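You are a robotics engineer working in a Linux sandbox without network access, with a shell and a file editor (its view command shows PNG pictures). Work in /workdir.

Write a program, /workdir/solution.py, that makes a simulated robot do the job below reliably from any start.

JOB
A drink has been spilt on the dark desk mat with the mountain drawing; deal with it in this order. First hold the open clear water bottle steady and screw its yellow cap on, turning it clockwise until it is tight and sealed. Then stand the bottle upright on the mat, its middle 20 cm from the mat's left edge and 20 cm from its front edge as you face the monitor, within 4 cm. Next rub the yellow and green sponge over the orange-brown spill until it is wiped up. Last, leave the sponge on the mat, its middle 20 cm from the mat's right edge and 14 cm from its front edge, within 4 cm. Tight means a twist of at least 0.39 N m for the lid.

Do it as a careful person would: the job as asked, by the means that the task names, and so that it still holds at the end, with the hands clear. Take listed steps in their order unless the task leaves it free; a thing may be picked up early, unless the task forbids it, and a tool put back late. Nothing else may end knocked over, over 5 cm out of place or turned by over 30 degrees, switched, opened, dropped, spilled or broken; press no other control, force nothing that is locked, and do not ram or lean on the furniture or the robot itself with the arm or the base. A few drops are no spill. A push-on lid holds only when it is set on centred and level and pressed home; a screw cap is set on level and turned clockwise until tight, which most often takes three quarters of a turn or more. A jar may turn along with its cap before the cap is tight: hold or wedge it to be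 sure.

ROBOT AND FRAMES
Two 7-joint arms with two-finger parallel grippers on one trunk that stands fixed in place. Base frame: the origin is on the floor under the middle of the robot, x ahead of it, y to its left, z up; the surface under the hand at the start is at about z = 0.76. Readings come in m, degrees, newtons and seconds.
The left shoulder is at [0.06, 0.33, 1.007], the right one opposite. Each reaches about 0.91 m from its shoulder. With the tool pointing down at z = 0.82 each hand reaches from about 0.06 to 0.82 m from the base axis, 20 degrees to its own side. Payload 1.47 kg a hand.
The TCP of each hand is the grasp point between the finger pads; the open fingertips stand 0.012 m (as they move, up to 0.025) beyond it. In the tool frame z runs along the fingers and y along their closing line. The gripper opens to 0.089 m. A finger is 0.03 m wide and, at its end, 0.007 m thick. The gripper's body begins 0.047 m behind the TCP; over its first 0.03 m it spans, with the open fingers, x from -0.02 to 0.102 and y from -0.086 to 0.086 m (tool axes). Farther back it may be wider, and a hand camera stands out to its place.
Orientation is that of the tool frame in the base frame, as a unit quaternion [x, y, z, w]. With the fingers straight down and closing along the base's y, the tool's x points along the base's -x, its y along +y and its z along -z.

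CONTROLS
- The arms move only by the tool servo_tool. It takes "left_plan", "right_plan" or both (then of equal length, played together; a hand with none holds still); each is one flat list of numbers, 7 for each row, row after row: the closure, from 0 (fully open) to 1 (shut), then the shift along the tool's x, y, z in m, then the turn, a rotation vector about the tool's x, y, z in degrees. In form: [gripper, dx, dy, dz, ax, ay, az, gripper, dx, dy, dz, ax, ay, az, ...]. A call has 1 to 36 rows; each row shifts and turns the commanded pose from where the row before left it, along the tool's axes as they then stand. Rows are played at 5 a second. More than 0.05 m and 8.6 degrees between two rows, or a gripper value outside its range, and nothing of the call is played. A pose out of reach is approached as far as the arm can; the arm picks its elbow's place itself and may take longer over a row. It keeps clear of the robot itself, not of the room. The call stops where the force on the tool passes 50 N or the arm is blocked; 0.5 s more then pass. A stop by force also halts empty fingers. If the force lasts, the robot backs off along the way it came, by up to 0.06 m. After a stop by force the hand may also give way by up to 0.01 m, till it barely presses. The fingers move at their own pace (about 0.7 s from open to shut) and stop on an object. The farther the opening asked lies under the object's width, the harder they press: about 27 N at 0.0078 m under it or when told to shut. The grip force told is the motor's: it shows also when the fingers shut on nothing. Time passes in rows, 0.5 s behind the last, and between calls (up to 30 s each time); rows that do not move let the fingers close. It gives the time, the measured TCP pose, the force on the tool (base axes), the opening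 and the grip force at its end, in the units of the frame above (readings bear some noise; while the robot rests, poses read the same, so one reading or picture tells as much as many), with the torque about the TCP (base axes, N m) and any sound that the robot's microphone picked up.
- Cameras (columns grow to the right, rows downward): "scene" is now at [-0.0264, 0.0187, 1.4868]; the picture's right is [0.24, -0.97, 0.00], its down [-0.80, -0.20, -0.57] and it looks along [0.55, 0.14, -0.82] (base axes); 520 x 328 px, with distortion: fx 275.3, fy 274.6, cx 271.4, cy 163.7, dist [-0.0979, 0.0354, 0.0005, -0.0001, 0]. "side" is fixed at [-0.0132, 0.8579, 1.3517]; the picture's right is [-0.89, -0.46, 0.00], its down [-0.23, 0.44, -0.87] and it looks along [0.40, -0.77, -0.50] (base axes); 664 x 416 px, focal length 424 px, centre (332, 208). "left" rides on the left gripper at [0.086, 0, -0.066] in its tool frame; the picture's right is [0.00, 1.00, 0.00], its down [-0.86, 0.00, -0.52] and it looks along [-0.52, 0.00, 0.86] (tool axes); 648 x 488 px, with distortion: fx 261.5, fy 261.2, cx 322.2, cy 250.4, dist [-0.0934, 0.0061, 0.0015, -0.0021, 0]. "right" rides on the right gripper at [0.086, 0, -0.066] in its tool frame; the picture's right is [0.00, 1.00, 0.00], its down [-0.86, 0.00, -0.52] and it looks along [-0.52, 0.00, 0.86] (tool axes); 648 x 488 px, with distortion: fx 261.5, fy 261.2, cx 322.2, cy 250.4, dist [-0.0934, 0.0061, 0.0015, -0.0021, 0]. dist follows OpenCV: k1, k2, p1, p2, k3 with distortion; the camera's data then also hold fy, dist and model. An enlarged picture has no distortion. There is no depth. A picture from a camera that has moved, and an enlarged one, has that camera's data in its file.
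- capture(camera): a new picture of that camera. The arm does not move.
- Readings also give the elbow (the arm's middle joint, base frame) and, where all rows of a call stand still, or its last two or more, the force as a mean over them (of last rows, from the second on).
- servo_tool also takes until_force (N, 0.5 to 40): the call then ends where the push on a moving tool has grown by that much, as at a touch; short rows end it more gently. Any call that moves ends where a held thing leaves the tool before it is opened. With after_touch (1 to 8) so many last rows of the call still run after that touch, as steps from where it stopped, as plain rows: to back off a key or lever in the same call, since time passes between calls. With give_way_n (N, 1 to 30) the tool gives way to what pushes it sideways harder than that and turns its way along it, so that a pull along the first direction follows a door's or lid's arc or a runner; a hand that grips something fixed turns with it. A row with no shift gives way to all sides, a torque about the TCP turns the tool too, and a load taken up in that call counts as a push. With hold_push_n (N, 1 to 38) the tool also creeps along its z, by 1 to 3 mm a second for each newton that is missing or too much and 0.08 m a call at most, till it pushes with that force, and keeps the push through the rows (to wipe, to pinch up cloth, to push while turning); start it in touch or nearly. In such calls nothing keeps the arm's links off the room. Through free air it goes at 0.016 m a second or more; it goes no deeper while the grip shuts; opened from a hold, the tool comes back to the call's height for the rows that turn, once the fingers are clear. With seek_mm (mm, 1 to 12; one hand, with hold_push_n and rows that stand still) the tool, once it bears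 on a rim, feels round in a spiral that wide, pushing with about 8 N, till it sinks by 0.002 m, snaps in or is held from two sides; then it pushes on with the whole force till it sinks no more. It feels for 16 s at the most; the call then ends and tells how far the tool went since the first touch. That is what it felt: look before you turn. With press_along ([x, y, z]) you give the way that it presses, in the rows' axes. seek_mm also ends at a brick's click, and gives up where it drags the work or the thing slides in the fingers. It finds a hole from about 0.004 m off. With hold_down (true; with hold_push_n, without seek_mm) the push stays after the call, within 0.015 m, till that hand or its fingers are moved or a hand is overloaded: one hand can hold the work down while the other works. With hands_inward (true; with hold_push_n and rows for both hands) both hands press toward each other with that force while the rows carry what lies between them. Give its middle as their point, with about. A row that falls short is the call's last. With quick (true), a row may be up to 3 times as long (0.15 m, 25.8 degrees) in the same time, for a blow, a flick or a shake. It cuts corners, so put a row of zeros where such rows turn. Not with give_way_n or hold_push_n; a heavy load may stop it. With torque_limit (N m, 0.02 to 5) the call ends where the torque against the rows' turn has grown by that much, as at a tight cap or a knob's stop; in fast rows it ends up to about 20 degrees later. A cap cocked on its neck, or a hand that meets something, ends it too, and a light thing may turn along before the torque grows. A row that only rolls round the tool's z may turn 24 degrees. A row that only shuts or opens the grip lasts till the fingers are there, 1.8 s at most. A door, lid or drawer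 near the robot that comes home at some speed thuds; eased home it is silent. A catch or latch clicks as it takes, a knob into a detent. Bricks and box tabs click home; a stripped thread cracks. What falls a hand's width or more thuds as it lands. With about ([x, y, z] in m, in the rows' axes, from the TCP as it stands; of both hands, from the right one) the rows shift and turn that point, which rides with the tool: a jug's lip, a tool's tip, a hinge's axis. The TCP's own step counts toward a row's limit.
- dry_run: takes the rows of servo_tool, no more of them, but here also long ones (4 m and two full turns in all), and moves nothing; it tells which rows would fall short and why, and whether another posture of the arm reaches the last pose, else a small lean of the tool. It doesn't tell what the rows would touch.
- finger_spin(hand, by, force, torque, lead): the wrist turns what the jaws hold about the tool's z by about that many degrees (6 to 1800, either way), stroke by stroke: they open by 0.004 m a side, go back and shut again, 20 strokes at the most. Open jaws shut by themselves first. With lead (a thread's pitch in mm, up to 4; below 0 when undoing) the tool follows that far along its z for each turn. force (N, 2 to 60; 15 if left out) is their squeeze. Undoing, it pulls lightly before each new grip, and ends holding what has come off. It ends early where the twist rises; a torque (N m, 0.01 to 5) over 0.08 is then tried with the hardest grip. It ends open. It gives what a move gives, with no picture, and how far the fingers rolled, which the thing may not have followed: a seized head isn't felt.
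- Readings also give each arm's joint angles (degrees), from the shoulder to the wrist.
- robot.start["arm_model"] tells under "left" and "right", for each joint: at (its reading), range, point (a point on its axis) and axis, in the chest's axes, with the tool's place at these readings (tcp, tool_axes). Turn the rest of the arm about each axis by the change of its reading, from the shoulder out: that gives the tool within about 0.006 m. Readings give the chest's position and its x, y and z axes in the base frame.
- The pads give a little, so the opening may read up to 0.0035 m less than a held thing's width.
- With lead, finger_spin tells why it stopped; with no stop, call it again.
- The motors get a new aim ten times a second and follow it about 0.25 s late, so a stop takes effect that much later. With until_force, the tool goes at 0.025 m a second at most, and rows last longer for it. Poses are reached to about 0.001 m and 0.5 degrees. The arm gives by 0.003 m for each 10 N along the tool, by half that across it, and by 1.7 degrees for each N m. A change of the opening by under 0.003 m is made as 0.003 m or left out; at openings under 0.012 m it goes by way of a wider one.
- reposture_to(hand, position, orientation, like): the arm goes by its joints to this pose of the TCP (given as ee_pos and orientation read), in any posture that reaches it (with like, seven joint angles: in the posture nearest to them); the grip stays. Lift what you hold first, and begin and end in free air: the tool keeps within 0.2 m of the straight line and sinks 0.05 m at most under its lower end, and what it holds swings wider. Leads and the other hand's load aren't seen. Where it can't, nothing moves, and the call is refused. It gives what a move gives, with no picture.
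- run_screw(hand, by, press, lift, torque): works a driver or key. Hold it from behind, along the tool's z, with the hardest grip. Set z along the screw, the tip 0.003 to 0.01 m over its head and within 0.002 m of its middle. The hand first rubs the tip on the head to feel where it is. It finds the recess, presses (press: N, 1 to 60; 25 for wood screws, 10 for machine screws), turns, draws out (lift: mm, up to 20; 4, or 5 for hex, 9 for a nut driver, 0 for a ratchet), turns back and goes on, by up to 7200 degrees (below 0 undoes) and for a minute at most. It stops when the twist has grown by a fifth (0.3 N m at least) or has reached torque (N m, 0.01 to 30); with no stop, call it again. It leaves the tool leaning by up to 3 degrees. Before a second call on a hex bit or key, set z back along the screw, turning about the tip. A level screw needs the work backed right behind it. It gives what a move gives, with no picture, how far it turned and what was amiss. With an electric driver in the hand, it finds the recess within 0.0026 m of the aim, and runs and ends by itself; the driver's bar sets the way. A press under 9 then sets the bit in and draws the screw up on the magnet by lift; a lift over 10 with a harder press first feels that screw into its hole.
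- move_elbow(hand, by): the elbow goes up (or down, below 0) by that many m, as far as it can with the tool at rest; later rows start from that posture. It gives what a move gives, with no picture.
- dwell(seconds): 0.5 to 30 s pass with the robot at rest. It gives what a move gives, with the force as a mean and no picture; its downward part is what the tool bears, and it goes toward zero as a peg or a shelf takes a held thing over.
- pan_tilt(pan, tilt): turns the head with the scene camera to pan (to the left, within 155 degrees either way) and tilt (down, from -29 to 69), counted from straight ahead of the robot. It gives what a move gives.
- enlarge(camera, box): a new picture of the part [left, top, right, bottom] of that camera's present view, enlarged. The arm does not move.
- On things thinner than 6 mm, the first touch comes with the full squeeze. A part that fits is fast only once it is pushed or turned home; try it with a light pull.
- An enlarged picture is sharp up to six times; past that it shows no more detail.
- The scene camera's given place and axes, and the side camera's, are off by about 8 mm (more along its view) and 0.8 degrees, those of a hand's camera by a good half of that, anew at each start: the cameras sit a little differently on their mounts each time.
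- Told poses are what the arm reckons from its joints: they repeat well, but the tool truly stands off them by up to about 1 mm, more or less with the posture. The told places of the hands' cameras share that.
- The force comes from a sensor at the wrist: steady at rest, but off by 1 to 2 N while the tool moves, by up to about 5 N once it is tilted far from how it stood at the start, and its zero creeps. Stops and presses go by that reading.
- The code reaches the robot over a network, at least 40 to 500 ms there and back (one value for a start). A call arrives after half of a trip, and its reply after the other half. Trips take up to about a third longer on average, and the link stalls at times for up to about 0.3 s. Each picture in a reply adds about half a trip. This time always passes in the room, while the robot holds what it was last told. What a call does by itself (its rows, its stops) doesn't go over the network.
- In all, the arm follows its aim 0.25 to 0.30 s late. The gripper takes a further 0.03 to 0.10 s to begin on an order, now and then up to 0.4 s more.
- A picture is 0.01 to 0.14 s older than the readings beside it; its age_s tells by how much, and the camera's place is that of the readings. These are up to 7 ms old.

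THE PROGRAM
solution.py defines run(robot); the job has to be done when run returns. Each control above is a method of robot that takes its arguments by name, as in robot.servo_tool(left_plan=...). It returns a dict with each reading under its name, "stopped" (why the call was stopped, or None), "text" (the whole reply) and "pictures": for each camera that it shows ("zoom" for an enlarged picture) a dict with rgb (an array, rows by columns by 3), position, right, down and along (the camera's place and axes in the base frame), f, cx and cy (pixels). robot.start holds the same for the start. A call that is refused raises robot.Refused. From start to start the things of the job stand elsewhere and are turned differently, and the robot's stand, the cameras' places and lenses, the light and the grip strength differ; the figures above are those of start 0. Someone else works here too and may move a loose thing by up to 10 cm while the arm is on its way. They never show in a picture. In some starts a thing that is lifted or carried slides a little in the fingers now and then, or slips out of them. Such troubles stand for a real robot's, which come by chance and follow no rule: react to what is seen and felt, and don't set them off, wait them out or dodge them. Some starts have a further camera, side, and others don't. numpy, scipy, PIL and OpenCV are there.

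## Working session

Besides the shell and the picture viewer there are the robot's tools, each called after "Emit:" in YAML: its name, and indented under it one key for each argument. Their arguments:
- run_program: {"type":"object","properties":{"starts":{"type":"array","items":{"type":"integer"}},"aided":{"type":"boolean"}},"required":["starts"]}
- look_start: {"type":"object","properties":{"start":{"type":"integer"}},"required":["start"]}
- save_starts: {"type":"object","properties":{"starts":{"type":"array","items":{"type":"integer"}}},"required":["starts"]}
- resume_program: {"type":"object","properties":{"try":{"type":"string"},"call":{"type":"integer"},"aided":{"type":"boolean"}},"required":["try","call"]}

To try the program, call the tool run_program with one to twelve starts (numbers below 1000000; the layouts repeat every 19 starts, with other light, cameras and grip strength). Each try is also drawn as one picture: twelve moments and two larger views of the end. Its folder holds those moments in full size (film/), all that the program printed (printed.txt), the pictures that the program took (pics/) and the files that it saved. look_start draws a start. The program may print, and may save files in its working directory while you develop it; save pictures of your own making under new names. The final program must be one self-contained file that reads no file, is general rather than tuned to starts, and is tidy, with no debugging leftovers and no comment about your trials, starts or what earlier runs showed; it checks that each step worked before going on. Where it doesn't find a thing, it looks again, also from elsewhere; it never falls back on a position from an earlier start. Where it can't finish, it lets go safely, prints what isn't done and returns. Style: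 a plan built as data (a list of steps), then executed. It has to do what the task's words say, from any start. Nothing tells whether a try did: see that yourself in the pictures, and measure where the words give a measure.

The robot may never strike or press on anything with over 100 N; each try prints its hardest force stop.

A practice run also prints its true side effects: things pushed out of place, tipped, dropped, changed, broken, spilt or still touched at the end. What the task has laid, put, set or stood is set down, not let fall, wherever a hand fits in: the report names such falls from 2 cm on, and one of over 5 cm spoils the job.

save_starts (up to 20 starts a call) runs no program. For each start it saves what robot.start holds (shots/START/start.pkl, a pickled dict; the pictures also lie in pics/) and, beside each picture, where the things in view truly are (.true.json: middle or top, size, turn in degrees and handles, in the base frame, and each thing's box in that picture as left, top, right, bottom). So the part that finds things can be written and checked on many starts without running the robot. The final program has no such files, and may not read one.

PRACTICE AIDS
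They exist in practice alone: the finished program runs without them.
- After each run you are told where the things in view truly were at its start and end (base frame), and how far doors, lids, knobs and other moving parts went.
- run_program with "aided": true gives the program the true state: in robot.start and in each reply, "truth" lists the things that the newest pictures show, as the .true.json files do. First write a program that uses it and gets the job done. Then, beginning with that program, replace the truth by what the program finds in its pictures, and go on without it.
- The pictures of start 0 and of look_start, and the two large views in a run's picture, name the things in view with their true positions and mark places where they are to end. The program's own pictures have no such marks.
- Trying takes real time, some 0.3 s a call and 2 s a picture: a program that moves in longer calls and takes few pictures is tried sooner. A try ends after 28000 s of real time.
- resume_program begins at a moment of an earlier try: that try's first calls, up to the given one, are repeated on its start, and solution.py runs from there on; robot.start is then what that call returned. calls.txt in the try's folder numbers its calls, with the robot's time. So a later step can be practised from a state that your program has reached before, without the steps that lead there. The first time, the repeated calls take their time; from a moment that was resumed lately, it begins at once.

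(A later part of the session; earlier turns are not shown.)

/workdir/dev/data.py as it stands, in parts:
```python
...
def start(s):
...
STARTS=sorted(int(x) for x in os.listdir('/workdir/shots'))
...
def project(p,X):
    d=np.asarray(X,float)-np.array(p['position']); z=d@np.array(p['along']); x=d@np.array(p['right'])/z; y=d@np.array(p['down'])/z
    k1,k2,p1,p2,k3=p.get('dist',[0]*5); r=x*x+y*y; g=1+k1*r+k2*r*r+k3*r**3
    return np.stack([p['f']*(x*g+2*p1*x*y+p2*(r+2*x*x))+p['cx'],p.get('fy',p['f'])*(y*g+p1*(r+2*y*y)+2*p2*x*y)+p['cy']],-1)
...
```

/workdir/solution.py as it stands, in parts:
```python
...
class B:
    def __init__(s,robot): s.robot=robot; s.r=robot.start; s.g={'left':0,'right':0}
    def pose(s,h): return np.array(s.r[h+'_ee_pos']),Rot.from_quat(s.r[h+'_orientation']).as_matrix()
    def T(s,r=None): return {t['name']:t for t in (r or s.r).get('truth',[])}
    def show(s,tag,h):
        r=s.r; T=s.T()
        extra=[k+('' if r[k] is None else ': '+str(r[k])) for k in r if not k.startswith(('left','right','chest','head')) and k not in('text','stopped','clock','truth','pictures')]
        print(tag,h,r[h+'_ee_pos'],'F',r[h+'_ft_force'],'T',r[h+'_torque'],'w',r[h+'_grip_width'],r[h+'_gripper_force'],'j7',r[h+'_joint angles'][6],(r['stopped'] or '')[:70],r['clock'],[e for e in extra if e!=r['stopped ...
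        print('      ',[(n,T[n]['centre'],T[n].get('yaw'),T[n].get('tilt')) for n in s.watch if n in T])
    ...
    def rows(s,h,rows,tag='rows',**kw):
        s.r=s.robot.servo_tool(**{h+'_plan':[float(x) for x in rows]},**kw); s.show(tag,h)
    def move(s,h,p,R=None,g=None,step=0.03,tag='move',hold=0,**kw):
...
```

View /tmp/v/a.png

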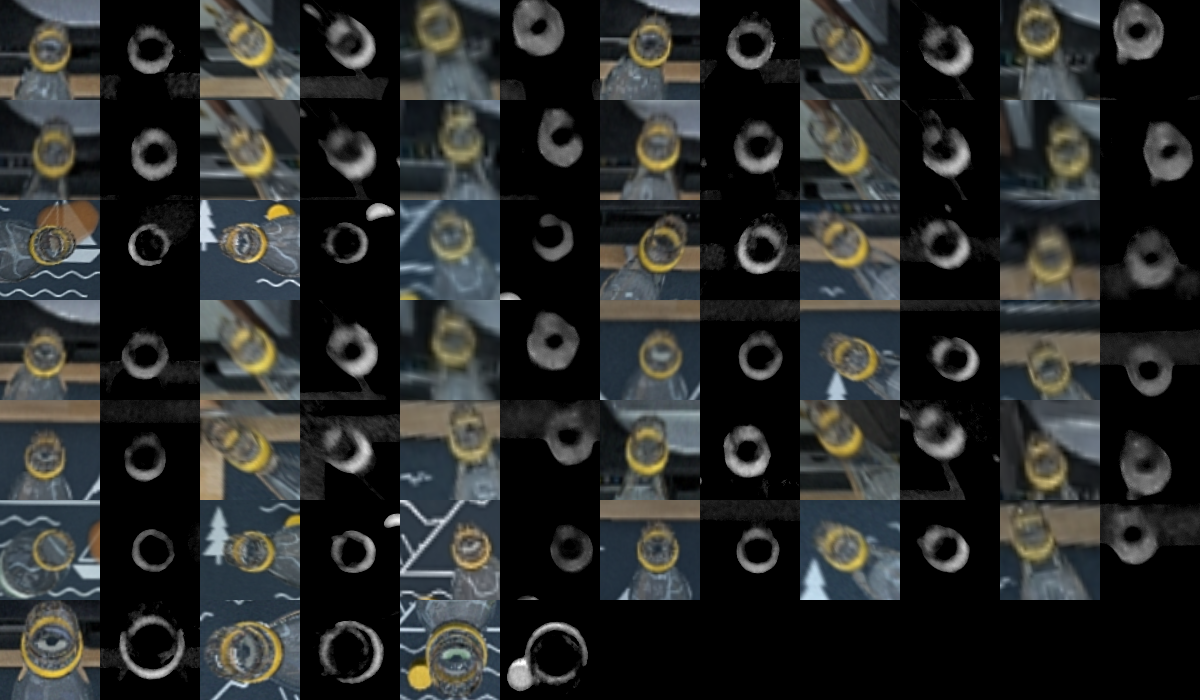

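```bash
cd /workdir/dev; cat > p1_see.py <<'E'
"""Cap the water bottle, stand it aside, wipe up the spill and put the sponge away.

The right hand holds and carries the bottle from the side and later works the sponge.
The left hand watches from above, fetches the cap and screws it on.
Lengths are in m, angles in degrees, places in the base frame.
"""
from collections import namedtuple

import cv2
import numpy as np
from scipy.ndimage import gaussian_filter1d
from scipy.spatial.transform import Rotation

# Sizes of the things; heights count from the top of the mat.
MAT_Z = 0.763
MAT_HALF = np.array([0.199, 0.449])
SHELF_FRONT = 0.175          # the shelf and its knobs begin this far behind the mat's middle
BOTTLE_RADIUS = 0.032
RING_HEIGHT = 0.199          # lower rim of the yellow ring under the thread
RING_RADIUS = 0.0163
CAP_RADIUS = 0.016
CAP_HEIGHT = 0.013
SEAT_HEIGHT = 0.2065         # lower rim of the cap when it rests on the thread
SPONGE_SIZE = np.array([0.09, 0.06])
SPONGE_HEIGHT = 0.032


class Trouble(Exception):
    """A step did not work out."""


# ---------------------------------------------------------------- geometry

def unit(angle):
    """Level unit vector(s) for the angle(s)."""
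    angle = np.radians(angle)
    return np.stack([np.cos(angle), np.sin(angle)], axis=-1)


def bearing(vector):
    return np.degrees(np.arctan2(vector[1], vector[0]))


def length(vector):
    return np.linalg.norm(vector, axis=-1)


def wrap(angle):
    return (angle + 180) % 360 - 180


def turned(angle):
    """Matrix that turns level vectors by the angle."""
    return np.stack([unit(angle), unit(angle + 90)], axis=-1)


def above(place, height):
    """The point(s) at a height over place(s) on the mat."""
    place = np.asarray(place, float)[..., :2]
    return np.concatenate([place, np.full(place.shape[:-1] + (1,), MAT_Z + height)], axis=-1)


def grid(middle, half, cell):
    """Places in a rectangle around middle, as an array of rows (x) by columns (y) by 2."""
    xs, ys = (np.arange(-h, h + cell / 2, cell) for h in np.broadcast_to(half, 2))
    return np.stack(np.meshgrid(xs, ys, indexing="ij"), axis=-1) + middle


def distance_to_path(place, start, end):
    way = end - start
    share = np.clip((place - start) @ way / max(way @ way, 1e-9), 0, 1)
    return length(place - start - share * way)


class Mat(namedtuple("Mat", "middle yaw")):
    """The mat's frame: from its middle, x toward the monitor and y to the left."""

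    def place(self, local):
        return self.middle + np.asarray(local) @ turned(self.yaw).T

    def local(self, place):
        return (np.asarray(place) - self.middle) @ turned(self.yaw)

    def holds(self, place, margin=0.0):
        return np.all(np.abs(self.local(place)) < MAT_HALF - margin, axis=-1)


Sponge = namedtuple("Sponge", "middle yaw")


# ---------------------------------------------------------------- seeing

class View:
    """A picture that can be read out at points of the room."""

    def __init__(self, picture):
        self.camera = picture
        self.position = np.asarray(picture["position"], float)
        self.axes = np.array([picture["right"], picture["down"], picture["along"]], float)
        self.rgb = cv2.GaussianBlur(np.float32(picture["rgb"]), (0, 0), 0.6)

    def pixels(self, points):
        """Column and row of each point; far outside the picture for points out of sight."""
        x, y, depth = np.moveaxis((points - self.position) @ self.axes.T, -1, 0)
        ahead = depth > 0.38 * np.hypot(x, y)
        x, y = (np.where(ahead, v / np.maximum(depth, 1e-6), 0) for v in (x, y))
        k1, k2, p1, p2, k3 = self.camera.get("dist", np.zeros(5))
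        r2 = x * x + y * y
        gain = 1 + r2 * (k1 + r2 * (k2 + r2 * k3))
        column = self.camera["f"] * (x * gain + 2 * p1 * x * y + p2 * (r2 + 2 * x * x))
        row = self.camera.get("fy", self.camera["f"]) * (y * gain + p1 * (r2 + 2 * y * y) + 2 * p2 * x * y)
        return (np.float32(np.where(ahead, column + self.camera["cx"], -1e3)),
                np.float32(np.where(ahead, row + self.camera["cy"], -1e3)))

    def colours(self, points):
        """Red, green and blue at a 2-D array of points; black where the picture ends."""
        return np.moveaxis(cv2.remap(self.rgb, *self.pixels(points), cv2.INTER_LINEAR), -1, 0)


def yellowness(colours):
    """About 0.5 on the cap, below 0.1 on wood and on the spill."""
    red, green, blue = colours
    excess = np.minimum(red, green) - blue - 0.8 * np.abs(red - green)
    return np.maximum(excess, 0) / (np.maximum(red, green) + 20)


def greenness(colours):
    red, green, blue = colours
    return np.maximum(green - np.maximum(red, blue), 0) / (green + 20)


def patches(mask, least):
    """Masks of the connected parts of mask with at least so many cells, largest first."""
    _, labels, stats, _ = cv2.connectedComponentsWithStats(np.uint8(mask))
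    sizes = stats[1:, cv2.CC_STAT_AREA]
    return [labels == index + 1 for index in np.argsort(-sizes) if sizes[index] >= least]


def outline_box(places):
    """Middle, long side, short side and the long side's bearing of the box around places."""
    middle, (first, second), angle = cv2.minAreaRect(np.float32(places * 1000))
    if first < second:
        first, second, angle = second, first, angle + 90
    return np.array(middle) / 1000, first / 1000, second / 1000, angle


def shifted(image, offset):
    """At each cell, the value that image has offset cells farther on."""
    return np.roll(image, tuple(-np.round(offset).astype(int)), axis=(0, 1))


def see_mat(views):
    """Fit the mat's outline to where blue-grey cloth meets warm wood."""
    cell = 0.004
    places = grid([0.5, 0.0], [0.5, 0.8], cell)
    blueness = []
    for view in views:
        red, _, blue = view.colours(above(places, 0))
        blueness.append((blue - red) / (blue + red + 30))
    best_score, best = 0.45, None
    for yaw in np.arange(-25, 25.1, 0.5):
        score, count = 0, 0
        for side in range(4):
            outward, along = unit(yaw + 90 * side), unit(yaw + 90 * side + 90)
            edge = np.mean([np.clip((shifted(b, -2 * outward) - shifted(b, 2 * outward)) / 0.3, 0, 1)
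                            for b in blueness], axis=0)
            for step in np.arange(0.02 - MAT_HALF[1 - side % 2], MAT_HALF[1 - side % 2], 0.04):
                score = score + shifted(edge, (MAT_HALF[side % 2] * outward + step * along) / cell)
                count += 1
        score = cv2.GaussianBlur(score / count, (0, 0), 0.8)
        if score.max() > best_score:
            best_score, best = score.max(), Mat(places.reshape(-1, 2)[score.argmax()], yaw)
    return best


def see_ring(view, middle, half):
    """Place of the open bottle, from the yellow ring under its thread."""
    cell = 0.0012
    places = grid(middle, half, cell)
    yellow = yellowness(view.colours(above(places, RING_HEIGHT + 0.002)))
    band = cv2.dilate(yellow, np.ones((3, 3)))
    inside = cv2.blur(yellow, (5, 5))
    score = 0
    for ray in unit(np.arange(0, 360, 22.5)) * RING_RADIUS / cell:
        ridge = shifted(band, 0.95 * ray) - np.maximum(shifted(yellow, 1.7 * ray), inside)
        score = score + np.clip(ridge, -0.2, 0.2) / 16
    score = cv2.GaussianBlur(score, (0, 0), 1)
    return places.reshape(-1, 2)[score.argmax()] if score.max() > 0.095 else None


def see_cap(view, middle, half, height=0.0):
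    """Place of the cap, a filled yellow disc whose lower rim is at the given height."""
    cell = 0.0015
    places = grid(middle, half, cell)
    colours = view.colours(above(places, height + CAP_HEIGHT / 2))
    yellow = (yellowness(colours) > 0.25) & (colours[0] > 0.9 * colours[1])
    yellow = cv2.morphologyEx(np.uint8(yellow), cv2.MORPH_OPEN, np.ones((5, 5)))
    green = greenness(colours) > 0.08
    best_misfit, best = 0.5, None
    for patch in patches(yellow, 150):
        place, long, short, _ = outline_box(places[patch])
        sight = view.position - above(place, height)
        stretched = 2 * CAP_RADIUS + CAP_HEIGHT * length(sight[:2]) / sight[2]
        around = (cv2.dilate(np.uint8(patch), np.ones((9, 9))) > 0) & ~patch
        filled = patch.sum() * cell ** 2 / (long * short)
        misfit = abs(long / stretched - 1) + abs(short / (2 * CAP_RADIUS) - 1) + 2 * green[around].mean()
        if filled > 0.72 and misfit < best_misfit:
            best_misfit, best = misfit, place
    return best


def see_rim(view, guess, height, radius):
    """Exact middle of a round yellow thing, from the half of its lower rim that faces the camera."""
    middle = np.array(guess, float)
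    for span in (0.006, 0.003, 0.002):
        rays = unit(bearing(view.position[:2] - middle) + np.linspace(-75, 75, 41))
        excess = np.arange(-span, span, 0.0001)
        red, green, blue = view.colours(above(middle + rays[:, None] * (radius + excess)[:, None], height))
        fall = -gaussian_filter1d(np.minimum(red, green) - blue, 4, axis=1, order=1, mode="nearest")
        errors = excess[fall.argmax(axis=1)]
        shift = np.zeros(2)
        for scale in (0.01, 0.002, 0.001, 0.0005, 0.0003, 0.0003):
            weights = 1 / np.hypot(1, (errors - rays @ shift) / scale)
            shift = np.linalg.lstsq(rays * weights[:, None], errors * weights, rcond=None)[0]
        middle += shift
    return middle if np.mean(np.abs(errors - rays @ shift) < 0.0008) > 0.55 else None


def see_sponge(view, middle, half):
    """The sponge, from its upper face: the green one or, turned over, the yellow one."""
    cell = 0.0015
    places = grid(middle, half, cell)
    colours = view.colours(above(places, SPONGE_HEIGHT - 0.003))
    for face in (greenness(colours) > 0.05, yellowness(colours) > 0.22):
        face = cv2.morphologyEx(cv2.medianBlur(np.uint8(face), 5), cv2.MORPH_OPEN, np.ones((7, 7)))
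        for patch in patches(face, 0.7 * SPONGE_SIZE.prod() / cell ** 2):
            place, long, short, yaw = outline_box(places[patch])
            if np.all(np.abs([long, short] - SPONGE_SIZE - 0.003) < 0.012):
                return Sponge(place, yaw)
    return None


def see_spill(view, mat):
    """The places on the mat that the orange-brown spill covers."""
    cell = 0.002
    places = mat.place(grid([0, 0], MAT_HALF - 0.03, cell))
    red, green, blue = view.colours(above(places, 0))
    brown = (red - green > 0.1 * red + 4) & (green > blue) & (red - green > 0.5 * (green - blue))
    brown = cv2.morphologyEx(cv2.medianBlur(np.uint8(brown), 5), cv2.MORPH_CLOSE, np.ones((5, 5)))
    found = patches(brown, 0.0008 / cell ** 2)
    return places[found[0]] if found else None
E
cat > t1.py <<'E'
from data import *
from p1_see import *
import time
f=lambda v,t:'   None    ' if v is None else '%5.0f %5.0f'%tuple((np.array(v)[:2]-np.array(t)[:2])*1000)
for s in STARTS:
    d,T=start(s); V={c:View(p) for c,p in d['pictures'].items()}
    t0=time.time(); m=see_mat([V['left'],V['right'],V['scene']]); t1=time.time()
    o=f'{s:2d} mat {f(m and m.middle,T["mat"])} {m and m.yaw:4}'
    cams=('left','right','scene')
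    o+=' ring '+'|'.join(f(see_ring(V[c],m.middle,MAT_HALF+0.03),T['water bottle']['centre']) for c in cams)
    o+=' cap '+'|'.join(f(see_cap(V[c],m.middle,MAT_HALF+0.03),T['lid']['centre']) for c in cams)
    cs=np.array(T['sponge']['corners'])[:,:2]; e=max((cs[1]-cs[0],cs[2]-cs[1]),key=length)
    sp=[see_sponge(V[c],m.middle,MAT_HALF+0.03) for c in cams]
    o+=' sp '+'|'.join(f(x and x.middle,T['sponge']['centre']) for x in sp)+' %.0f'%(wrap(2*(sp[1].yaw-bearing(e)))/2 if sp[1] else 99)
    x=see_spill(V['right'],m)
    o+=' spill '+(f(x.mean(0),T['mat'])+f(np.ptp(x,axis=0),[0,0]) if x is not None else 'None')
    print(' '.join(o.split()))
print(t1-t0,time.time()-t1)
E
python3 t1.py
```

```text
0 mat 10 3 -0.5 ring -2 -0| 3 -4| 18 9 cap 4 -3| 6 1| 14 9 sp 4 1| 7 -0| 20 7 -1 spill -53 -68 68 84
1 mat 6 3 -0.5 ring 2 0| -1 -1| 14 11 cap 1 1| 2 2| 12 9 sp -0 -1| 4 3| 13 7 1 spill -55 -66 68 84
2 mat -2 -5 0.0 ring -4 2| 5 1| -11 -7 cap -4 -2| None | -9 -6 sp 3 -3| 2 -2| None -1 spill -55 -68 68 84
3 mat -2 -5 0.0 ring -7 -6| -4 -5| -13 -2 cap -2 -6| -1 -2| -13 -4 sp -5 4| -0 3| -12 -1 -1 spill -58 -67 68 82
4 mat 6 -7 0.0 ring -0 -6| -3 -5| 11 6 cap 1 -8| None | 11 3 sp 2 -9| 1 -6| 11 0 -0 spill -57 -72 70 84
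5 mat 2 -3 0.0 ring -6 -2| -4 -2| 8 -7 cap -4 -1| -3 1| 9 -9 sp -4 1| -1 -0| 5 -8 0 spill -59 -67 66 82
6 mat 2 1 0.0 ring -6 2| -3 -1| -2 -8 cap 1 1| -1 2| -2 -7 sp 1 7| 3 1| -2 -10 1 spill -57 -67 68 84
7 mat -4 1 0.0 ring -7 1| -1 3| None cap -6 1| -3 3| 11 -2 sp -9 1| -1 -1| 11 1 0 spill -60 -69 68 84
8 mat -0 -3 0.0 ring -6 -0| -8 -10| None cap -3 1| -3 -6| 6 -0 sp -5 -1| -0 -1| None 0 spill -60 -72 68 82
9 mat -4 -3 -0.5 ring -9 1| None | -17 9 cap -6 -2| 3 -0| -7 7 sp -7 -1| 5 3| -2 14 0 spill -56 -64 70 84
10 mat -0 -7 -0.5 ring -1 -6| -3 3| -2 -15 cap -1 -6| -3 3| -0 -15 sp 0 -10| -2 -2| 0 -14 -1 spill -62 -67 68 84
11 mat 2 -3 0.0 ring -15 7| -7 -0| None cap -2 2| -4 1| 6 -6 sp 4 14| -4 1| 7 -5 0 spill -61 -66 66 80
12 mat 2 -7 -0.5 ring 0 -4| -11 -9| 12 -3 cap 2 -5| -7 -5| 11 -2 sp -0 -8| -7 -0| 9 -3 -0 spill -66 -71 66 82
13 mat -4 1 0.0 ring -4 3| -8 -7| -3 -2 cap -5 1| -6 -5| -4 1 sp -1 -4| -2 2| -3 2 0 spill -62 -69 68 80
14 mat -2 -5 -0.5 ring -7 -3| -3 -11| 1 6 cap -5 -5| 0 -10| -1 9 sp -2 -3| -0 -8| -2 7 -0 spill -59 -77 68 82
15 mat 6 -1 -0.5 ring 4 2| 6 2| 9 -2 cap 4 -2| None | 13 -1 sp 4 2| 4 7| None 0 spill -53 -61 68 82
16 mat -6 1 0.0 ring -4 5| -11 1| 14 -5 cap 2 0| -10 3| 16 -1 sp 2 2| -10 1| 11 -1 0 spill -68 -66 68 82
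17 mat -2 5 -1.0 ring -2 -7| 2 3| -8 -1 cap -5 0| 2 6| -5 1 sp -9 -7| -2 0| -8 4 -0 spill -57 -66 68 84
18 mat 4 1 0.0 ring -1 2| -2 -3| 10 -6 cap 0 2| 3 2| 13 -5 sp -3 -0| 3 7| None 0 spill -55 -62 66 82
19 mat -2 -5 0.0 ring -9 -7| -3 -5| -6 -6 cap -6 -6| 1 -4| -4 -6 sp -8 -7| 1 -2| -4 -6 2 spill -56 -69 66 82
20 mat 2 -1 -0.5 ring -7 5| -1 -5| 6 -4 cap 0 6| -1 -2| 6 1 sp -0 13| -2 -3| None 1 spill -59 -71 68 84
21 mat -2 3 0.0 ring -4 4| -1 3| -4 -3 cap -4 1| None | -3 -3 sp -2 2| -1 5| None -1 spill -58 -64 68 82
22 mat -6 -5 0.0 ring -7 -7| -8 -6| -18 -0 cap -4 -8| -7 -4| -14 0 sp -6 -6| -5 -3| -8 7 -1 spill -64 -71 68 84
23 mat -2 1 -1.0 ring -5 3| 3 -6| -11 -7 cap -2 2| None | -7 -7 sp -5 1| -0 4| -9 9 -0 spill -56 -69 64 78
24 mat -2 1 0.0 ring -6 6| 1 -13| -3 -1 cap -7 5| 9 -10| -2 2 sp -2 1| 8 -6| -3 2 0 spill -51 -75 68 82
25 mat 2 1 -0.5 ring -1 1| 5 3| None cap -1 2| 3 5| 12 -4 sp 0 -0| 4 -2| None -0 spill -55 -68 68 84
26 mat -4 -3 -0.5 ring -8 4| -1 1| 10 -14 cap -4 6| -4 1| 4 -15 sp -4 11| -2 -5| None 0 spill -61 -71 68 86
27 mat 4 -7 0.0 ring -16 6| -7 -14| -9 3 cap -2 0| 2 -9| -4 -1 sp -2 14| 3 -5| 3 10 0 spill -56 -75 66 82
28 mat -0 1 0.0 ring 5 -1| -3 9| -7 -3 cap 9 -2| -8 11| -0 -5 sp 10 -2| -8 5| -0 3 -0 spill -64 -61 68 86
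29 mat -4 1 0.5 ring -3 4| 12 7| -13 2 cap -8 3| 8 5| -10 4 sp -4 -0| 13 -1| -9 7 -1 spill -50 -67 70 84
30 mat -2 -7 0.0 ring 1 -3| -16 -6| None cap -1 -4| -9 -5| None sp 5 -13| -6 1| None 1 spill -67 -69 66 80
31 mat 2 -7 -1.0 ring 2 -3| None | 11 11 cap 3 -3| -1 -2| 15 11 sp 3 -4| -2 -1| 12 17 -1 spill -60 -69 68 84
32 mat 4 1 -0.5 ring 0 0| 5 0| 2 0 cap 5 -2| 6 4| 2 -0 sp -3 1| 2 -3| 4 -3 -0 spill -56 -67 74 86
33 mat 2 -1 -0.5 ring 4 -6| -4 -2| -7 0 cap 7 -8| -2 0| -3 4 sp 7 -5| -1 2| -10 8 -0 spill -60 -67 68 82
34 mat -2 -1 0.0 ring 0 -2| -1 -4| 22 -197 cap 0 -3| None | 4 -19 sp 1 -1| -3 -0| 1 -10 1 spill -59 -68 66 82
35 mat -2 1 -0.5 ring -2 2| -6 -3| -8 -3 cap 4 0| -2 0| -9 -1 sp 0 6| -3 4| -11 -1 -0 spill -60 -66 66 82
36 mat -2 -7 0.0 ring -4 2| -5 -16| 1 -5 cap 0 -3| 2 -13| -5 -4 sp 5 -0| 1 -7| -5 -12 -0 spill -58 -78 68 82
37 mat 4 5 0.0 ring -2 -6| -1 1| 11 13 cap -1 -5| 2 6| 7 15 sp -0 -3| -0 7| 6 12 -0 spill -57 -63 66 82
0.7155866622924805 0.2604973316192627
```

```bash
cd /workdir/dev; cat > p2_hand.py <<'E'


# ---------------------------------------------------------------- moving

ROW_TIME = 0.2
ROWS_PER_CALL = 36
ROW_TURN = 7.5
FULL_OPENING = 0.089


def tool_axes(yaw, pitch):
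    """At pitch 90 the fingers point down and the camera looks toward yaw.

    At a smaller pitch the fingers point toward yaw, with the camera under them.
    """
    return Rotation.from_euler("ZY", [yaw, pitch + 90], degrees=True)


class Link:
    """The robot with its newest readings."""

    def __init__(self, robot):
        self.robot = robot
        self.readings = dict(robot.start)

    def call(self, control, **arguments):
        try:
            reply = getattr(self.robot, control)(**arguments)
        except self.robot.Refused as refusal:
            raise Trouble(f"{control} was refused: {refusal}") from refusal
        self.readings.update(reply)
        return reply

    def look(self, camera):
        return View(self.call("capture", camera=camera)["pictures"][camera])


def reading(name):
    return property(lambda hand: np.array(hand.link.readings[f"{hand.side}_{name}"]))


class Hand:
    """One arm with its gripper. Its yaw counts on past a full turn, as the wrist does."""

    position = reading("ee_pos")
    orientation = reading("orientation")
    force = reading("ft_force")
    torque = reading("torque")
    width = reading("grip_width")
    squeeze = reading("gripper_force")
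    joints = reading("joint angles")

    def __init__(self, link, side):
        self.link, self.side = link, side
        self.sign = 1 if side == "left" else -1
        self.shoulder = np.array([0.06, 0.33 * self.sign])
        self.opening = float(self.width)
        self.note_axes(self.yaw_at(self.position, self.joints[6]))

    def outward(self, place):
        return bearing(place[:2] - self.shoulder)

    def yaw_at(self, place, wrist):
        """The yaw of the downward hand over place when its last joint stands at wrist."""
        return self.outward(place) + self.sign * (wrist + 180)

    def wrist_at(self, place, yaw):
        return wrap(self.sign * (yaw - self.outward(place)) - 180)

    def note_axes(self, rough_yaw):
        _, y, z = Rotation.from_quat(self.orientation).as_matrix().T
        self.yaw = rough_yaw + wrap(bearing(y) - 90 - rough_yaw)
        self.pitch = bearing([z[:2] @ unit(self.yaw), -z[2]])

    def look(self):
        return self.link.look(self.side)

    def row(self, shift=(0, 0, 0), turn=(0, 0, 0)):
        return [np.clip(1 - self.opening / FULL_OPENING, 0, 1), *shift, *turn]

    def play(self, rows, **options):
        """Play the rows; False if something stopped them."""
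        for first in range(0, len(rows), ROWS_PER_CALL):
            wrist = self.joints[6]
            plan = np.ravel(rows[first:first + ROWS_PER_CALL]).tolist()
            reply = self.link.call("servo_tool", **{f"{self.side}_plan": plan}, **options)
            self.note_axes(self.yaw + self.sign * (self.joints[6] - wrist))
            if reply["stopped"]:
                return False
        return True

    def move(self, position, yaw=None, pitch=90.0, speed=0.15, **options):
        """Go straight to the pose; False if something stopped the hand."""
        yaw = self.yaw if yaw is None else yaw
        way = position - self.position
        turn = np.hypot(yaw - self.yaw, pitch - self.pitch)
        count = int(max(length(way) / (speed * ROW_TIME), turn / ROW_TURN)) + 1
        axes, rows = Rotation.from_quat(self.orientation), []
        for angles in np.linspace([self.yaw, self.pitch], [yaw, pitch], count + 1)[1:]:
            step = (axes.inv() * tool_axes(*angles)).as_rotvec(degrees=True)
            step /= max(1, length(step) / (ROW_TURN + 1))
            rows.append(self.row(axes.inv().apply(way / count), step))
            axes = axes * Rotation.from_rotvec(step, degrees=True)
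        return self.play(rows, **options)

    def go(self, position, yaw=None, pitch=90.0, speed=0.15):
        """Move through free air and make sure of arriving."""
        if not self.move(position, yaw, pitch, speed) or length(position - self.position) > 0.01:
            raise Trouble(f"the {self.side} hand did not get to {np.round(position, 3)}")

    def rise(self, height):
        if self.position[2] < MAT_Z + height - 0.005:
            self.go(above(self.position, height), pitch=self.pitch)

    def grip(self, opening, steps=1, rise=0.0):
        """Set the opening in so many steps, drawing the hand back by rise meanwhile."""
        rows = []
        for self.opening in np.linspace(self.width, opening, steps + 1)[1:]:
            rows.append(self.row((0, 0, -rise / steps)))
        self.play(rows + [self.row()] * 2)

    def settle(self):
        self.play([self.row()] * 2)

    def roll(self, angle, per_row, rest=0, **options):
        """Turn clockwise about the fingers' axis, then rest for some rows."""
        count = int(abs(angle) / per_row) + 1
        return self.play([self.row(turn=(0, 0, angle / count))] * count + [self.row()] * rest, **options)

    def reposture(self, position, yaw, pitch, like):
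        self.link.call("reposture_to", hand=self.side, position=position.tolist(),
                       orientation=tool_axes(yaw, pitch).as_quat().tolist(), like=[float(a) for a in like])
        self.note_axes(yaw)
        if length(position - self.position) > 0.01:
            raise Trouble(f"the {self.side} arm did not change its posture")
E
cat > p3_job.py <<'E'


# ---------------------------------------------------------------- the job

# Where the things are to end, in the mat's frame.
BOTTLE_GOAL = np.array([0.20 - MAT_HALF[0], MAT_HALF[1] - 0.20])
SPONGE_GOAL = np.array([0.14 - MAT_HALF[0], 0.20 - MAT_HALF[1]])
GOAL_TOLERANCE = 0.025

HIGH = 0.37                  # a hand at this height is clear of everything on the mat
HOVER = 0.06                 # the left hand measures a rim from this far over it
OVER_NECK = RING_HEIGHT + HOVER
HOLD_HEIGHT = 0.111
HOLD_PITCH = 25.0
HOLD_SHORT = 0.003           # the grasp point stays this short of the bottle's axis
HOLD_POSTURE = (10, 0, 10, 130, 110, 40, 30)
APPROACH = (0.14, 0.10, 0.065, 0.033, HOLD_SHORT)
CARRY_LIFT = 0.010
CAP_OPENING = 0.05
TIP_REACH = 0.023            # of the fingertips past the grasp point, at that opening
WRIST_EASY, WRIST_WOUND, WRIST_END = -135.0, 145.0, -165.0
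TIGHT_TWIST = 0.39
AIMED_TWIST = 0.52
SPONGE_GRIP_HEIGHT = 0.029
SPONGE_OPENING = 0.082
SPONGE_SQUEEZED = 0.03
WIPE_PUSH = 6.0

# The holding hand and forearm seen from above: (distance behind the bottle, radius).
HOLDER_OUTLINE = ((0.0, 0.05), (0.055, 0.08), (0.12, 0.06), (0.2, 0.09))


class Job:
    """What is known of the desk, and the steps that change it."""

    def __init__(self, robot):
        self.link = Link(robot)
        self.left, self.right = Hand(self.link, "left"), Hand(self.link, "right")
        self.mat = self.bottle = self.cap = self.sponge = self.spill = None
        self.camera_error = np.zeros(2)   # of what the hovering left camera measures, in its hand's frame
        self.holding_bottle = False
        self.capped = False

    # ------------------------------------------------------------ looking

    def lookouts(self, hand):
        """Views of the mat from where the hand is, from the head, then from several other places."""
        if hand.pitch > 80:
            yield hand.look()
        yield self.link.look("scene")
        hand.rise(HIGH)
        for x, y, wrist in ((-0.08, 0.2, -135), (-0.13, 0.04, -135), (0.0, 0.3, -60), (0.03, 0.1, -100)):
            place = self.mat.place([x, y * hand.sign])
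            hand.move(above(place, HIGH + 0.03), hand.yaw_at(place, wrist))
            yield hand.look()

    def search(self, name, hand, see):
        for view in self.lookouts(hand):
            found = see(view, self.mat.middle, MAT_HALF + 0.06)
            if found is not None:
                return found
        raise Trouble(f"the {name} is nowhere to be seen")

    def see_neck(self, view, middle, half):
        if self.capped:
            return see_cap(view, middle, half, RING_HEIGHT + 0.002)
        return see_ring(view, middle, half)

    def park(self, hand):
        """Bring the downward hand up and to its own side."""
        place = hand.shoulder + [0.3, -0.1 * hand.sign]
        hand.rise(HIGH)
        hand.go(above(place, HIGH + 0.03))
        hand.go(above(place, HIGH + 0.03), hand.yaw_at(place, WRIST_EASY))

    def survey(self):
        """Find the mat and the things on it."""
        for hand in (self.left, self.right):
            self.park(hand)
        for pan, tilt in ((0, 56), (20, 50), (-20, 62)):
            self.link.call("pan_tilt", pan=pan, tilt=tilt)
            views = [self.link.look(camera) for camera in ("right", "left", "scene")]
            self.mat = see_mat(views)
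            if self.mat is not None:
                break
            for hand in (self.left, self.right):
                hand.go(hand.position + [0, 0.02 * hand.sign, 0.05])
        else:
            raise Trouble("the mat is nowhere to be seen")
        self.spill = self.search("spill", self.right, lambda view, *_: see_spill(view, self.mat))
        self.sponge = self.search("sponge", self.right, see_sponge)
        self.bottle = self.search("bottle", self.left, self.see_neck)
        self.cap = self.search("cap", self.left, see_cap)

    def sight_neck(self, wrist=None):
        """Measure the bottle's place from just over its neck, following it if it has been moved."""
        for _ in range(5):
            yaw = self.left.yaw if wrist is None else self.left.yaw_at(self.bottle, wrist)
            target = above(self.bottle, OVER_NECK)
            if length(target - self.left.position) > 0.01 or abs(yaw - self.left.yaw) > 5:
                self.left.rise(OVER_NECK)
                self.left.go(target, yaw)
            view = self.left.look()
            rough = self.see_neck(view, self.bottle, 0.13)
            exact = None if rough is None else see_rim(view, rough, RING_HEIGHT, RING_RADIUS)
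            if rough is not None and length(rough - self.bottle) > 0.02:
                self.bottle = rough
            elif exact is None:
                self.left.rise(HIGH)
                self.bottle = self.search("bottle", self.left, self.see_neck)
            else:
                self.bottle = exact - turned(self.left.yaw) @ self.camera_error
                return self.bottle
        raise Trouble("the bottle's neck cannot be measured")

    def calibrate_on_neck(self, first_wrist, second_wrist):
        """Sight the neck from two sides: the camera's error turns with the hand, the neck does not."""
        for _ in range(3):
            first, first_turn = self.sight_neck(first_wrist), turned(self.left.yaw)
            second, second_turn = self.sight_neck(second_wrist), turned(self.left.yaw)
            error = np.linalg.solve(first_turn - second_turn, first - second)
            if length(self.camera_error + error) < 0.016:
                self.camera_error = self.camera_error + error
                self.bottle = second - second_turn @ error
                return
        raise Trouble("the sightings of the neck disagree")

    # ------------------------------------------------------------ the bottle

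    def hold_yaw(self, place):
        """The direction in which the right hand reaches for a bottle that stands at place."""
        def awkwardness(slant):
            way = unit(self.right.outward(place) + slant)
            rearmost = max(self.mat.local(place - back * way)[0] + radius for back, radius in HOLDER_OUTLINE[1:])
            fold = length(place - 0.34 * way - self.right.shoulder)
            return abs(slant - 25) + 1500 * max(rearmost - SHELF_FRONT + 0.01, 0) + 1000 * max(0.24 - fold, 0)
        return self.right.outward(place) + min(range(0, 61, 5), key=awkwardness)

    def hold_pose(self, place, yaw, back=HOLD_SHORT, lift=0.0):
        return above(place - back * unit(yaw), HOLD_HEIGHT + lift), yaw, HOLD_PITCH

    def ready_pose(self):
        """Where the right arm changes between pointing down and pointing sideways."""
        return above(self.right.shoulder + [0.34, 0.2], HIGH - 0.02), 62.0, HOLD_PITCH

    def approach_bottle(self):
        """Bring the open right hand around the bottle in short steps; False if it was moved meanwhile."""
        place, yaw = self.bottle, self.hold_yaw(self.bottle)
        self.right.go(*self.hold_pose(place, yaw, APPROACH[0], 0.07))
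        self.right.go(*self.hold_pose(place, yaw, APPROACH[0]), speed=0.1)
        for back in APPROACH[1:]:
            if length(self.sight_neck() - place) > 0.004:
                return False
            if not self.right.move(*self.hold_pose(place, yaw, back), speed=0.025, until_force=2.5):
                return False
        return length(self.sight_neck() - place) < 0.004

    def back_off(self):
        """Draw the open right hand straight back and up."""
        right = self.right
        along = (self.bottle - right.position[:2]) @ unit(right.yaw)
        behind = right.position[:2] - np.clip(0.11 - along, 0, 0.13) * unit(right.yaw)
        right.go(above(behind, HOLD_HEIGHT + 0.005), pitch=HOLD_PITCH, speed=0.08)
        right.go(*self.ready_pose())

    def hold_bottle(self):
        """Take the bottle from the side with the right hand, while the left one watches it."""
        if self.holding_bottle:
            return
        if self.right.pitch > 80:
            self.park(self.left)
            self.right.reposture(*self.ready_pose(), HOLD_POSTURE)
        self.left.grip(CAP_OPENING)
        self.calibrate_on_neck(WRIST_EASY + 90, WRIST_EASY)
        for _ in range(5):
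            if self.approach_bottle():
                self.close_on_bottle()
                if self.holding_bottle:
                    return
                self.right.grip(FULL_OPENING, steps=3)
            self.back_off()
            self.sight_neck()
        raise Trouble("the right hand gets no hold of the bottle")

    def close_on_bottle(self):
        self.right.grip(2 * BOTTLE_RADIUS - 0.006, steps=5)
        self.right.grip(0.0)
        self.holding_bottle = abs(self.right.width + 0.004 - 2 * BOTTLE_RADIUS) < 0.006

    def let_go_of_bottle(self):
        if self.holding_bottle:
            self.right.grip(FULL_OPENING, steps=6)
            self.holding_bottle = False
            self.back_off()

    def carry_bottle(self, goal):
        """Carry the bottle just over the mat; wherever it sags, stand it down and take it anew."""
        right = self.right
        for _ in range(8):
            self.hold_bottle()
            start, start_yaw, unloaded = self.bottle, right.yaw, right.force[2]
            lift = CARRY_LIFT + (0 if self.way_is_free(start, goal) else SPONGE_HEIGHT)
            self.left.rise(HIGH)
            carried = right.move(*self.hold_pose(start, start_yaw, lift=lift), speed=0.02)
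            count = int(length(goal - start) / 0.04) + 1
            for share in np.linspace(0, 1, count + 1)[1:]:
                if not carried or unloaded - right.force[2] < 2.5:
                    break
                yaw = start_yaw + share * (self.hold_yaw(goal) - start_yaw)
                pose = self.hold_pose(start + share * (goal - start), yaw, lift=lift)
                carried = right.move(*pose, speed=0.025, until_force=2.0)
            self.stand_bottle_down()
            if length(self.bottle - goal) < 0.01:
                return
        raise Trouble("the bottle cannot be carried")

    def stand_bottle_down(self):
        """Lower the bottle onto the mat, let it find its own stand and hold it again."""
        right = self.right
        right.move(above(right.position, HOLD_HEIGHT - 0.002), pitch=HOLD_PITCH, speed=0.008, until_force=2.5)
        right.grip(FULL_OPENING, steps=7)
        self.holding_bottle = False
        self.bottle = expected = right.position[:2] + HOLD_SHORT * unit(right.yaw)
        if length(self.sight_neck(WRIST_EASY) - expected) < 0.012:
            right.go(*self.hold_pose(self.bottle, right.yaw), speed=0.03)
            self.close_on_bottle()
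        if not self.holding_bottle:
            right.grip(FULL_OPENING, steps=3)
            self.back_off()

    def way_is_free(self, start, goal):
        """Whether the bottle's foot passes the sponge and the loose cap without coming nearer than it may."""
        ends = self.sponge.middle + np.outer([-0.02, 0.02], unit(self.sponge.yaw))
        things = [(end, 0.04) for end in ends] + ([] if self.capped else [(self.cap, CAP_RADIUS)])
        return all(distance_to_path(place, start, goal) >= min(radius + BOTTLE_RADIUS + 0.015, length(place - start))
                   for place, radius in things)

    def is_clear(self, place, radius):
        """Whether a thing of that radius can stand at place, off the spill and the sponge."""
        return (length(self.spill - place).min() > radius + 0.015
                and length(self.sponge.middle - place) > radius + 0.07)

    def room_for_cap(self, bottle, cap):
        """The gap between the left hand at the cap and the right hand at the bottle."""
        camera = cap - 0.1 * unit(self.left.yaw_at(cap, WRIST_WOUND))
        wrist = cap - 0.076 * unit(self.left.outward(cap))
        way = unit(self.hold_yaw(bottle))
        return min(length(bottle - back * way - place) - radius - size
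                   for back, radius in HOLDER_OUTLINE
                   for place, size in ((cap, 0.065), (camera, 0.03), (wrist, 0.055)))

    def suits_screwing(self, place):
        """Whether the left hand can both reach the cap and turn freely over a bottle at place."""
        return self.mat.local(place)[0] < 0.11 and self.room_for_cap(place, self.cap) > 0.015

    def make_room(self):
        """Hold the bottle at a spot that leaves the left hand room, shifting it if need be."""
        for _ in range(4):
            self.hold_bottle()
            if self.suits_screwing(self.bottle):
                return
            spots = self.mat.place(grid([-0.01, 0.1], [0.1, 0.26], 0.02)).reshape(-1, 2)
            spots = [spot for spot in spots if self.is_clear(spot, BOTTLE_RADIUS)
                     and length(spot - self.right.shoulder) > 0.47
                     and length(spot - self.mat.place(BOTTLE_GOAL)) > 0.07]
            self.carry_bottle(min(spots, key=lambda spot: length(spot - self.bottle)
                                  + 20 * max(0.028 - self.room_for_cap(spot, self.cap), 0)
                                  + 0.2 * (not self.way_is_free(self.bottle, spot))))
        raise Trouble("there is no room to take the cap")

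    # ------------------------------------------------------------ the cap

    def sight_cap(self):
        """Measure the cap from just over it; False if it is no longer where it was seen."""
        left = self.left
        yaw = left.yaw_at(self.cap, WRIST_WOUND)
        left.rise(OVER_NECK)
        left.go(above(self.cap, OVER_NECK), yaw)
        for _ in range(3):
            left.go(above(self.cap, HOVER), yaw, speed=0.1)
            view = left.look()
            rough = see_cap(view, self.cap, 0.05)
            exact = None if rough is None else see_rim(view, rough, 0.0, CAP_RADIUS)
            if exact is None:
                return False
            self.cap = exact - turned(left.yaw) @ self.camera_error
            if length(self.cap - left.position[:2]) < 0.01:
                return True
        return False

    def cap_in_hand(self, drop):
        """Where the camera sees the held cap, in the hand's frame; its rim is drop under the grasp point."""
        left = self.left
        if abs(left.width - 2 * CAP_RADIUS) > 0.003:
            return None
        middle = see_rim(left.look(), left.position[:2] + turned(left.yaw) @ self.camera_error,
                         left.position[2] - drop - MAT_Z, CAP_RADIUS)
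        return None if middle is None else (middle - left.position[:2]) @ turned(left.yaw)

    def pinch_cap(self):
        """Feel for the mat beside the cap and close on it; gives the grasp point's height, or None."""
        left = self.left
        left.go(above(self.cap, TIP_REACH + CAP_HEIGHT + 0.005), speed=0.05)
        left.move(above(self.cap, TIP_REACH - 0.008), speed=0.012, until_force=3)
        touch = left.position[2] - MAT_Z
        if touch > TIP_REACH + 0.006:
            return None
        left.go(above(self.cap, touch + 0.003))
        left.grip(2 * CAP_RADIUS - 0.002, steps=4)
        left.grip(0.0)
        return left.position[2] - MAT_Z

    def put_cap_down(self, drop):
        left = self.left
        if left.width > CAP_HEIGHT / 2:
            if length(left.position[:2] - self.cap) > 0.02:
                left.rise(OVER_NECK)
                left.go(above(self.cap, OVER_NECK))
            left.move(above(self.cap, min(drop + 0.025, left.position[2] - MAT_Z)))
            left.move(above(self.cap, drop), speed=0.012, until_force=3)
        left.grip(CAP_OPENING, steps=3)

    def seat_cap(self, aim, drop):
        """Lower the held cap onto the neck; False if it stays up on the rim."""
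        left = self.left
        seated = MAT_Z + SEAT_HEIGHT + drop
        if not left.move(above(aim, SEAT_HEIGHT + drop + 0.014), speed=0.03):
            return False
        left.move(above(aim, SEAT_HEIGHT + drop - 0.006), speed=0.008, until_force=3)
        if left.position[2] > seated + 0.0025:
            left.play([left.row()] * 2, hold_push_n=6, seek_mm=4)
        return left.position[2] < seated + 0.0025 and left.width > CAP_RADIUS

    def set_cap_on(self):
        """Fetch the cap and set it level on the neck of the held bottle."""
        left = self.left
        for _ in range(7):
            self.make_room()
            self.calibrate_on_neck(WRIST_WOUND - 180, WRIST_WOUND)
            drop = self.pinch_cap() if self.sight_cap() else None
            if drop is not None:
                taken = self.cap_in_hand(drop)
                if (taken is not None and length(taken - self.camera_error) < 0.004
                        and left.move(above(self.cap, OVER_NECK))
                        and left.move(above(self.bottle, OVER_NECK), left.yaw_at(self.bottle, WRIST_WOUND))):
                    now = self.cap_in_hand(drop)
                    if now is not None and length(now - taken) < 0.001 and self.seat_cap(self.bottle, drop):
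                        return
                self.put_cap_down(drop)
            left.rise(OVER_NECK)
            self.cap = self.search("cap", left, see_cap)
        raise Trouble("the cap does not get onto the neck")

    def tighten_cap(self):
        """Turn the cap down briskly while it runs free, then in small steps until it is tight."""
        left = self.left
        left.play([left.row()] * 3, hold_push_n=4)
        rest, top = left.torque[2], left.position[2]
        twist = best = 0.0
        for _ in range(45):
            if left.joints[6] < WRIST_END + 8:
                left.grip(CAP_OPENING)
                left.roll(-150, 15)
                left.grip(0.0, steps=4)
            if twist < 0.08:
                left.roll(min(left.joints[6] - WRIST_END - 4, 200), 6, hold_push_n=4, torque_limit=0.12)
            left.roll(3.5, 2, rest=2)
            twist = left.torque[2] - rest
            best = max(best, twist)
            if twist >= AIMED_TWIST:
                break
        sunk = top - left.position[2]
        left.grip(CAP_OPENING, steps=4)
        left.rise(OVER_NECK)
        if best < TIGHT_TWIST or sunk < 0.0015:
            raise Trouble("the cap is not tight")
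        self.capped = True
        self.sight_neck()

    def stand_bottle(self):
        """Stand the bottle at its place and take both hands away."""
        self.carry_bottle(self.mat.place(BOTTLE_GOAL))
        self.let_go_of_bottle()
        if length(self.sight_neck() - self.mat.place(BOTTLE_GOAL)) > GOAL_TOLERANCE:
            raise Trouble("the bottle does not stand at its place")
        self.park(self.left)

    # ------------------------------------------------------------ the sponge

    def point_down(self, place, yaw):
        """Bring the right hand high over place, pointing down."""
        right = self.right
        wrist = right.wrist_at(place, yaw)
        like = (right.outward(place), -15, 0, 115, 0, 85, wrist)
        right.reposture(above(place, HIGH - 0.04), right.yaw_at(place, wrist), 90.0, like)

    def sponge_yaw(self):
        """The yaw along the sponge that keeps the camera on the robot's side."""
        return wrap(2 * (self.sponge.yaw - self.mat.yaw + 15)) / 2 + self.mat.yaw - 15

    def take_sponge(self):
        right = self.right
        for _ in range(6):
            self.point_down(right.shoulder + [0.32, 0.14], self.sponge_yaw())
            right.grip(SPONGE_OPENING)
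            before = self.sponge = self.search("sponge", right, see_sponge)
            yaw = right.yaw + wrap(self.sponge_yaw() - right.yaw)
            if abs(yaw - right.yaw) > 30:
                continue
            right.go(above(before.middle, 0.25), yaw)
            right.go(above(before.middle, SPONGE_HEIGHT + 0.05), yaw)
            seen = see_sponge(right.look(), before.middle, 0.17)
            if seen is not None and length(seen.middle - before.middle) < 0.02:
                self.sponge = seen
                yaw = right.yaw + wrap(2 * (seen.yaw - right.yaw)) / 2
                right.go(above(seen.middle, SPONGE_HEIGHT + 0.025), yaw)
                if right.move(above(seen.middle, SPONGE_GRIP_HEIGHT), speed=0.025, until_force=3):
                    right.grip(SPONGE_SIZE[1], steps=3)
                    right.grip(SPONGE_SQUEEZED, steps=4, rise=0.004)
                    if right.squeeze > 5:
                        return
                    right.grip(SPONGE_OPENING, steps=4)
            right.rise(HIGH - 0.04)
        raise Trouble("the right hand gets no hold of the sponge")

    def easy_yaw(self, place):
        return self.right.yaw_at(place, np.clip(self.right.joints[6], -140, 140))

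    def wipe(self):
        right = self.right
        self.take_sponge()
        middle = self.spill.mean(axis=0)
        yaw = self.easy_yaw(middle)
        extent = (self.spill - middle) @ turned(yaw)
        low, high = extent.min(axis=0), extent.max(axis=0)
        carry = SPONGE_GRIP_HEIGHT + 0.016
        for _ in range(3):
            for lane in (low[0] + 0.02, high[0] - 0.02):
                start = middle + turned(yaw) @ [lane, low[1] - 0.02]
                right.rise(carry)
                right.go(above(start, carry), yaw, speed=0.1)
                right.move(above(start, SPONGE_GRIP_HEIGHT - 0.003), speed=0.015, until_force=3)
                stroke = (high[1] - low[1] + 0.04) / 9
                right.play([right.row()] * 3, hold_push_n=WIPE_PUSH)
                right.play(([right.row((0, stroke, 0))] * 9 + [right.row((0, -stroke, 0))] * 9) * 2, hold_push_n=WIPE_PUSH)
            right.rise(carry)
            right.go(above(middle + 0.1 * unit(yaw), carry), speed=0.1)
            right.look()

    def leave_sponge(self):
        right = self.right
        goal = self.mat.place(SPONGE_GOAL)
        right.go(above(goal, SPONGE_GRIP_HEIGHT + 0.016), self.easy_yaw(goal), speed=0.1)
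        right.move(above(goal, SPONGE_GRIP_HEIGHT - 0.003), speed=0.015, until_force=3)
        right.grip(FULL_OPENING, steps=6)
        right.rise(0.25)
        right.look()
        self.park(right)
        right.look()

    def let_go(self):
        pass


PLAN = [
    ("find the mat and the things on it", Job.survey),
    ("hold the bottle steady", Job.hold_bottle),
    ("set the cap on the bottle", Job.set_cap_on),
    ("screw the cap tight", Job.tighten_cap),
    ("stand the bottle at its place", Job.stand_bottle),
    ("wipe up the spill", Job.wipe),
    ("leave the sponge at its place", Job.leave_sponge),
]


def run(robot):
    job = Job(robot)
    for index, (name, step) in enumerate(PLAN):
        try:
            step(job)
        except Trouble as trouble:
            job.let_go()
            print(f"Stopped: {trouble}. Not done: {'; '.join(name for name, _ in PLAN[index:])}.")
            return
        print(f"Done: {name}.")
E
cat > p9_log.py <<'E'


# ---- dev logging
def _instrument():
    import functools
    np.set_printoptions(precision=4, suppress=True, linewidth=200, threshold=12)
    out = open('log.txt', 'w', buffering=1); depth = [0]; last = {}
    def log(*a): print('  ' * depth[0] + ' '.join(str(x) for x in a), file=out)
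    globals()['log'] = log
    call = Link.call
    def logged(self, control, **kw):
        try: r = call(self, control, **kw)
        except Trouble as t:
            log('REFUSED', t); raise
        last['n'] = last.get('n', 0) + 1
        h = kw.get('hand') or ('left' if 'left_plan' in kw else 'right' if 'right_plan' in kw else None)
        o = {k: v for k, v in kw.items() if not k.endswith('_plan') and k not in ('hand', 'position', 'orientation', 'like')}
        s = f"#{last['n']} {control[:5]} {o or ''}"
        if h:
            s += f" {h[0].upper()} t={r['clock']} p={r[h+'_ee_pos']} F={r[h+'_ft_force']} Tz={r[h+'_torque'][2]} w={r[h+'_grip_width']}/{r[h+'_gripper_force']} q={[round(x) for x in r[h+'_joint angles']]}".replace(', ', ',')
        extra = [l for l in r['text'].split('\n') if not l.startswith(('left_', 'right_', 'left joints', 'right joints', 'clock', 'chest', 'head', 'taken'))]
        if extra: s += ' !! ' + ' | '.join(extra).replace('the force on the tool changed by as much as was asked', 'TOUCH').split('; the commanded pose')[0][:220]
        for t in r.get('truth') or []:
            if t['name'] in ('lid', 'water bottle', 'sponge'):
                v = (t['centre'], t.get('tilt'), t.get('yaw') if t['name'] != 'sponge' else t.get('top_z'))
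                if last.get(t['name']) != v: s += f" <{t['name'][:3]} {v}>".replace(', ', ',')
                last[t['name']] = v
        log(s); return r
    Link.call = logged
    def wrapf(f, name, enter):
        @functools.wraps(f)
        def g(*a, **k):
            if enter: log('>', name); depth[0] += 1
            try: r = f(*a, **k)
            except Trouble as t:
                log('TROUBLE', t); raise
            finally:
                if enter: depth[0] -= 1
            if r is not None or not enter: log('=', name, r if np.ndim(r if not isinstance(r, tuple) else 0) < 2 else (len(r), r.mean(0) if len(r) else None))
            return r
        return g
    quiet = {'lookouts', 'hold_yaw', 'hold_pose', 'ready_pose', 'way_is_free', 'is_clear', 'room_for_cap', 'see_neck', 'sponge_yaw', 'easy_yaw', 'shelf_gap'}
    for n, f in list(vars(Job).items()):
        if callable(f) and not n.startswith('_') and n not in quiet: setattr(Job, n, wrapf(f, n, True))
    for n, f in list(globals().items()):
        if n.startswith('see_'): globals()[n] = wrapf(f, n, False)
    PLAN[:] = [type(p)(*[getattr(Job, x.__name__) if callable(x) else x for x in p]) if hasattr(p, '_fields') else tuple(getattr(Job, x.__name__) if callable(x) else x for x in p) for p in PLAN]
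_instrument()
E
cat > build.sh <<'E'
#!/bin/bash
# build.sh [final | extra files...]
cd /workdir/dev
if [ "$1" = final ]; then cat p1_see.py p2_hand.py p3_job.py > ../solution.py; else cat p1_see.py p2_hand.py p3_job.py p9_log.py "$@" > ../solution.py; fi
python3 -m py_compile ../solution.py; rm -rf ../__pycache__
E
chmod +x build.sh; ./build.sh; cd /tmp; python3 -c "
import sys; sys.dont_write_bytecode=True; sys.path.insert(0,'/workdir'); from solution import *
print(tool_axes(0,90).as_matrix(), tool_axes(60,25).as_matrix())"
```

```text
[[-1.  0.  0.]
 [ 0.  1.  0.]
 [-0.  0. -1.]] [[-0.2113 -0.866   0.4532]
 [-0.366   0.5     0.7849]
 [-0.9063  0.     -0.4226]]
```

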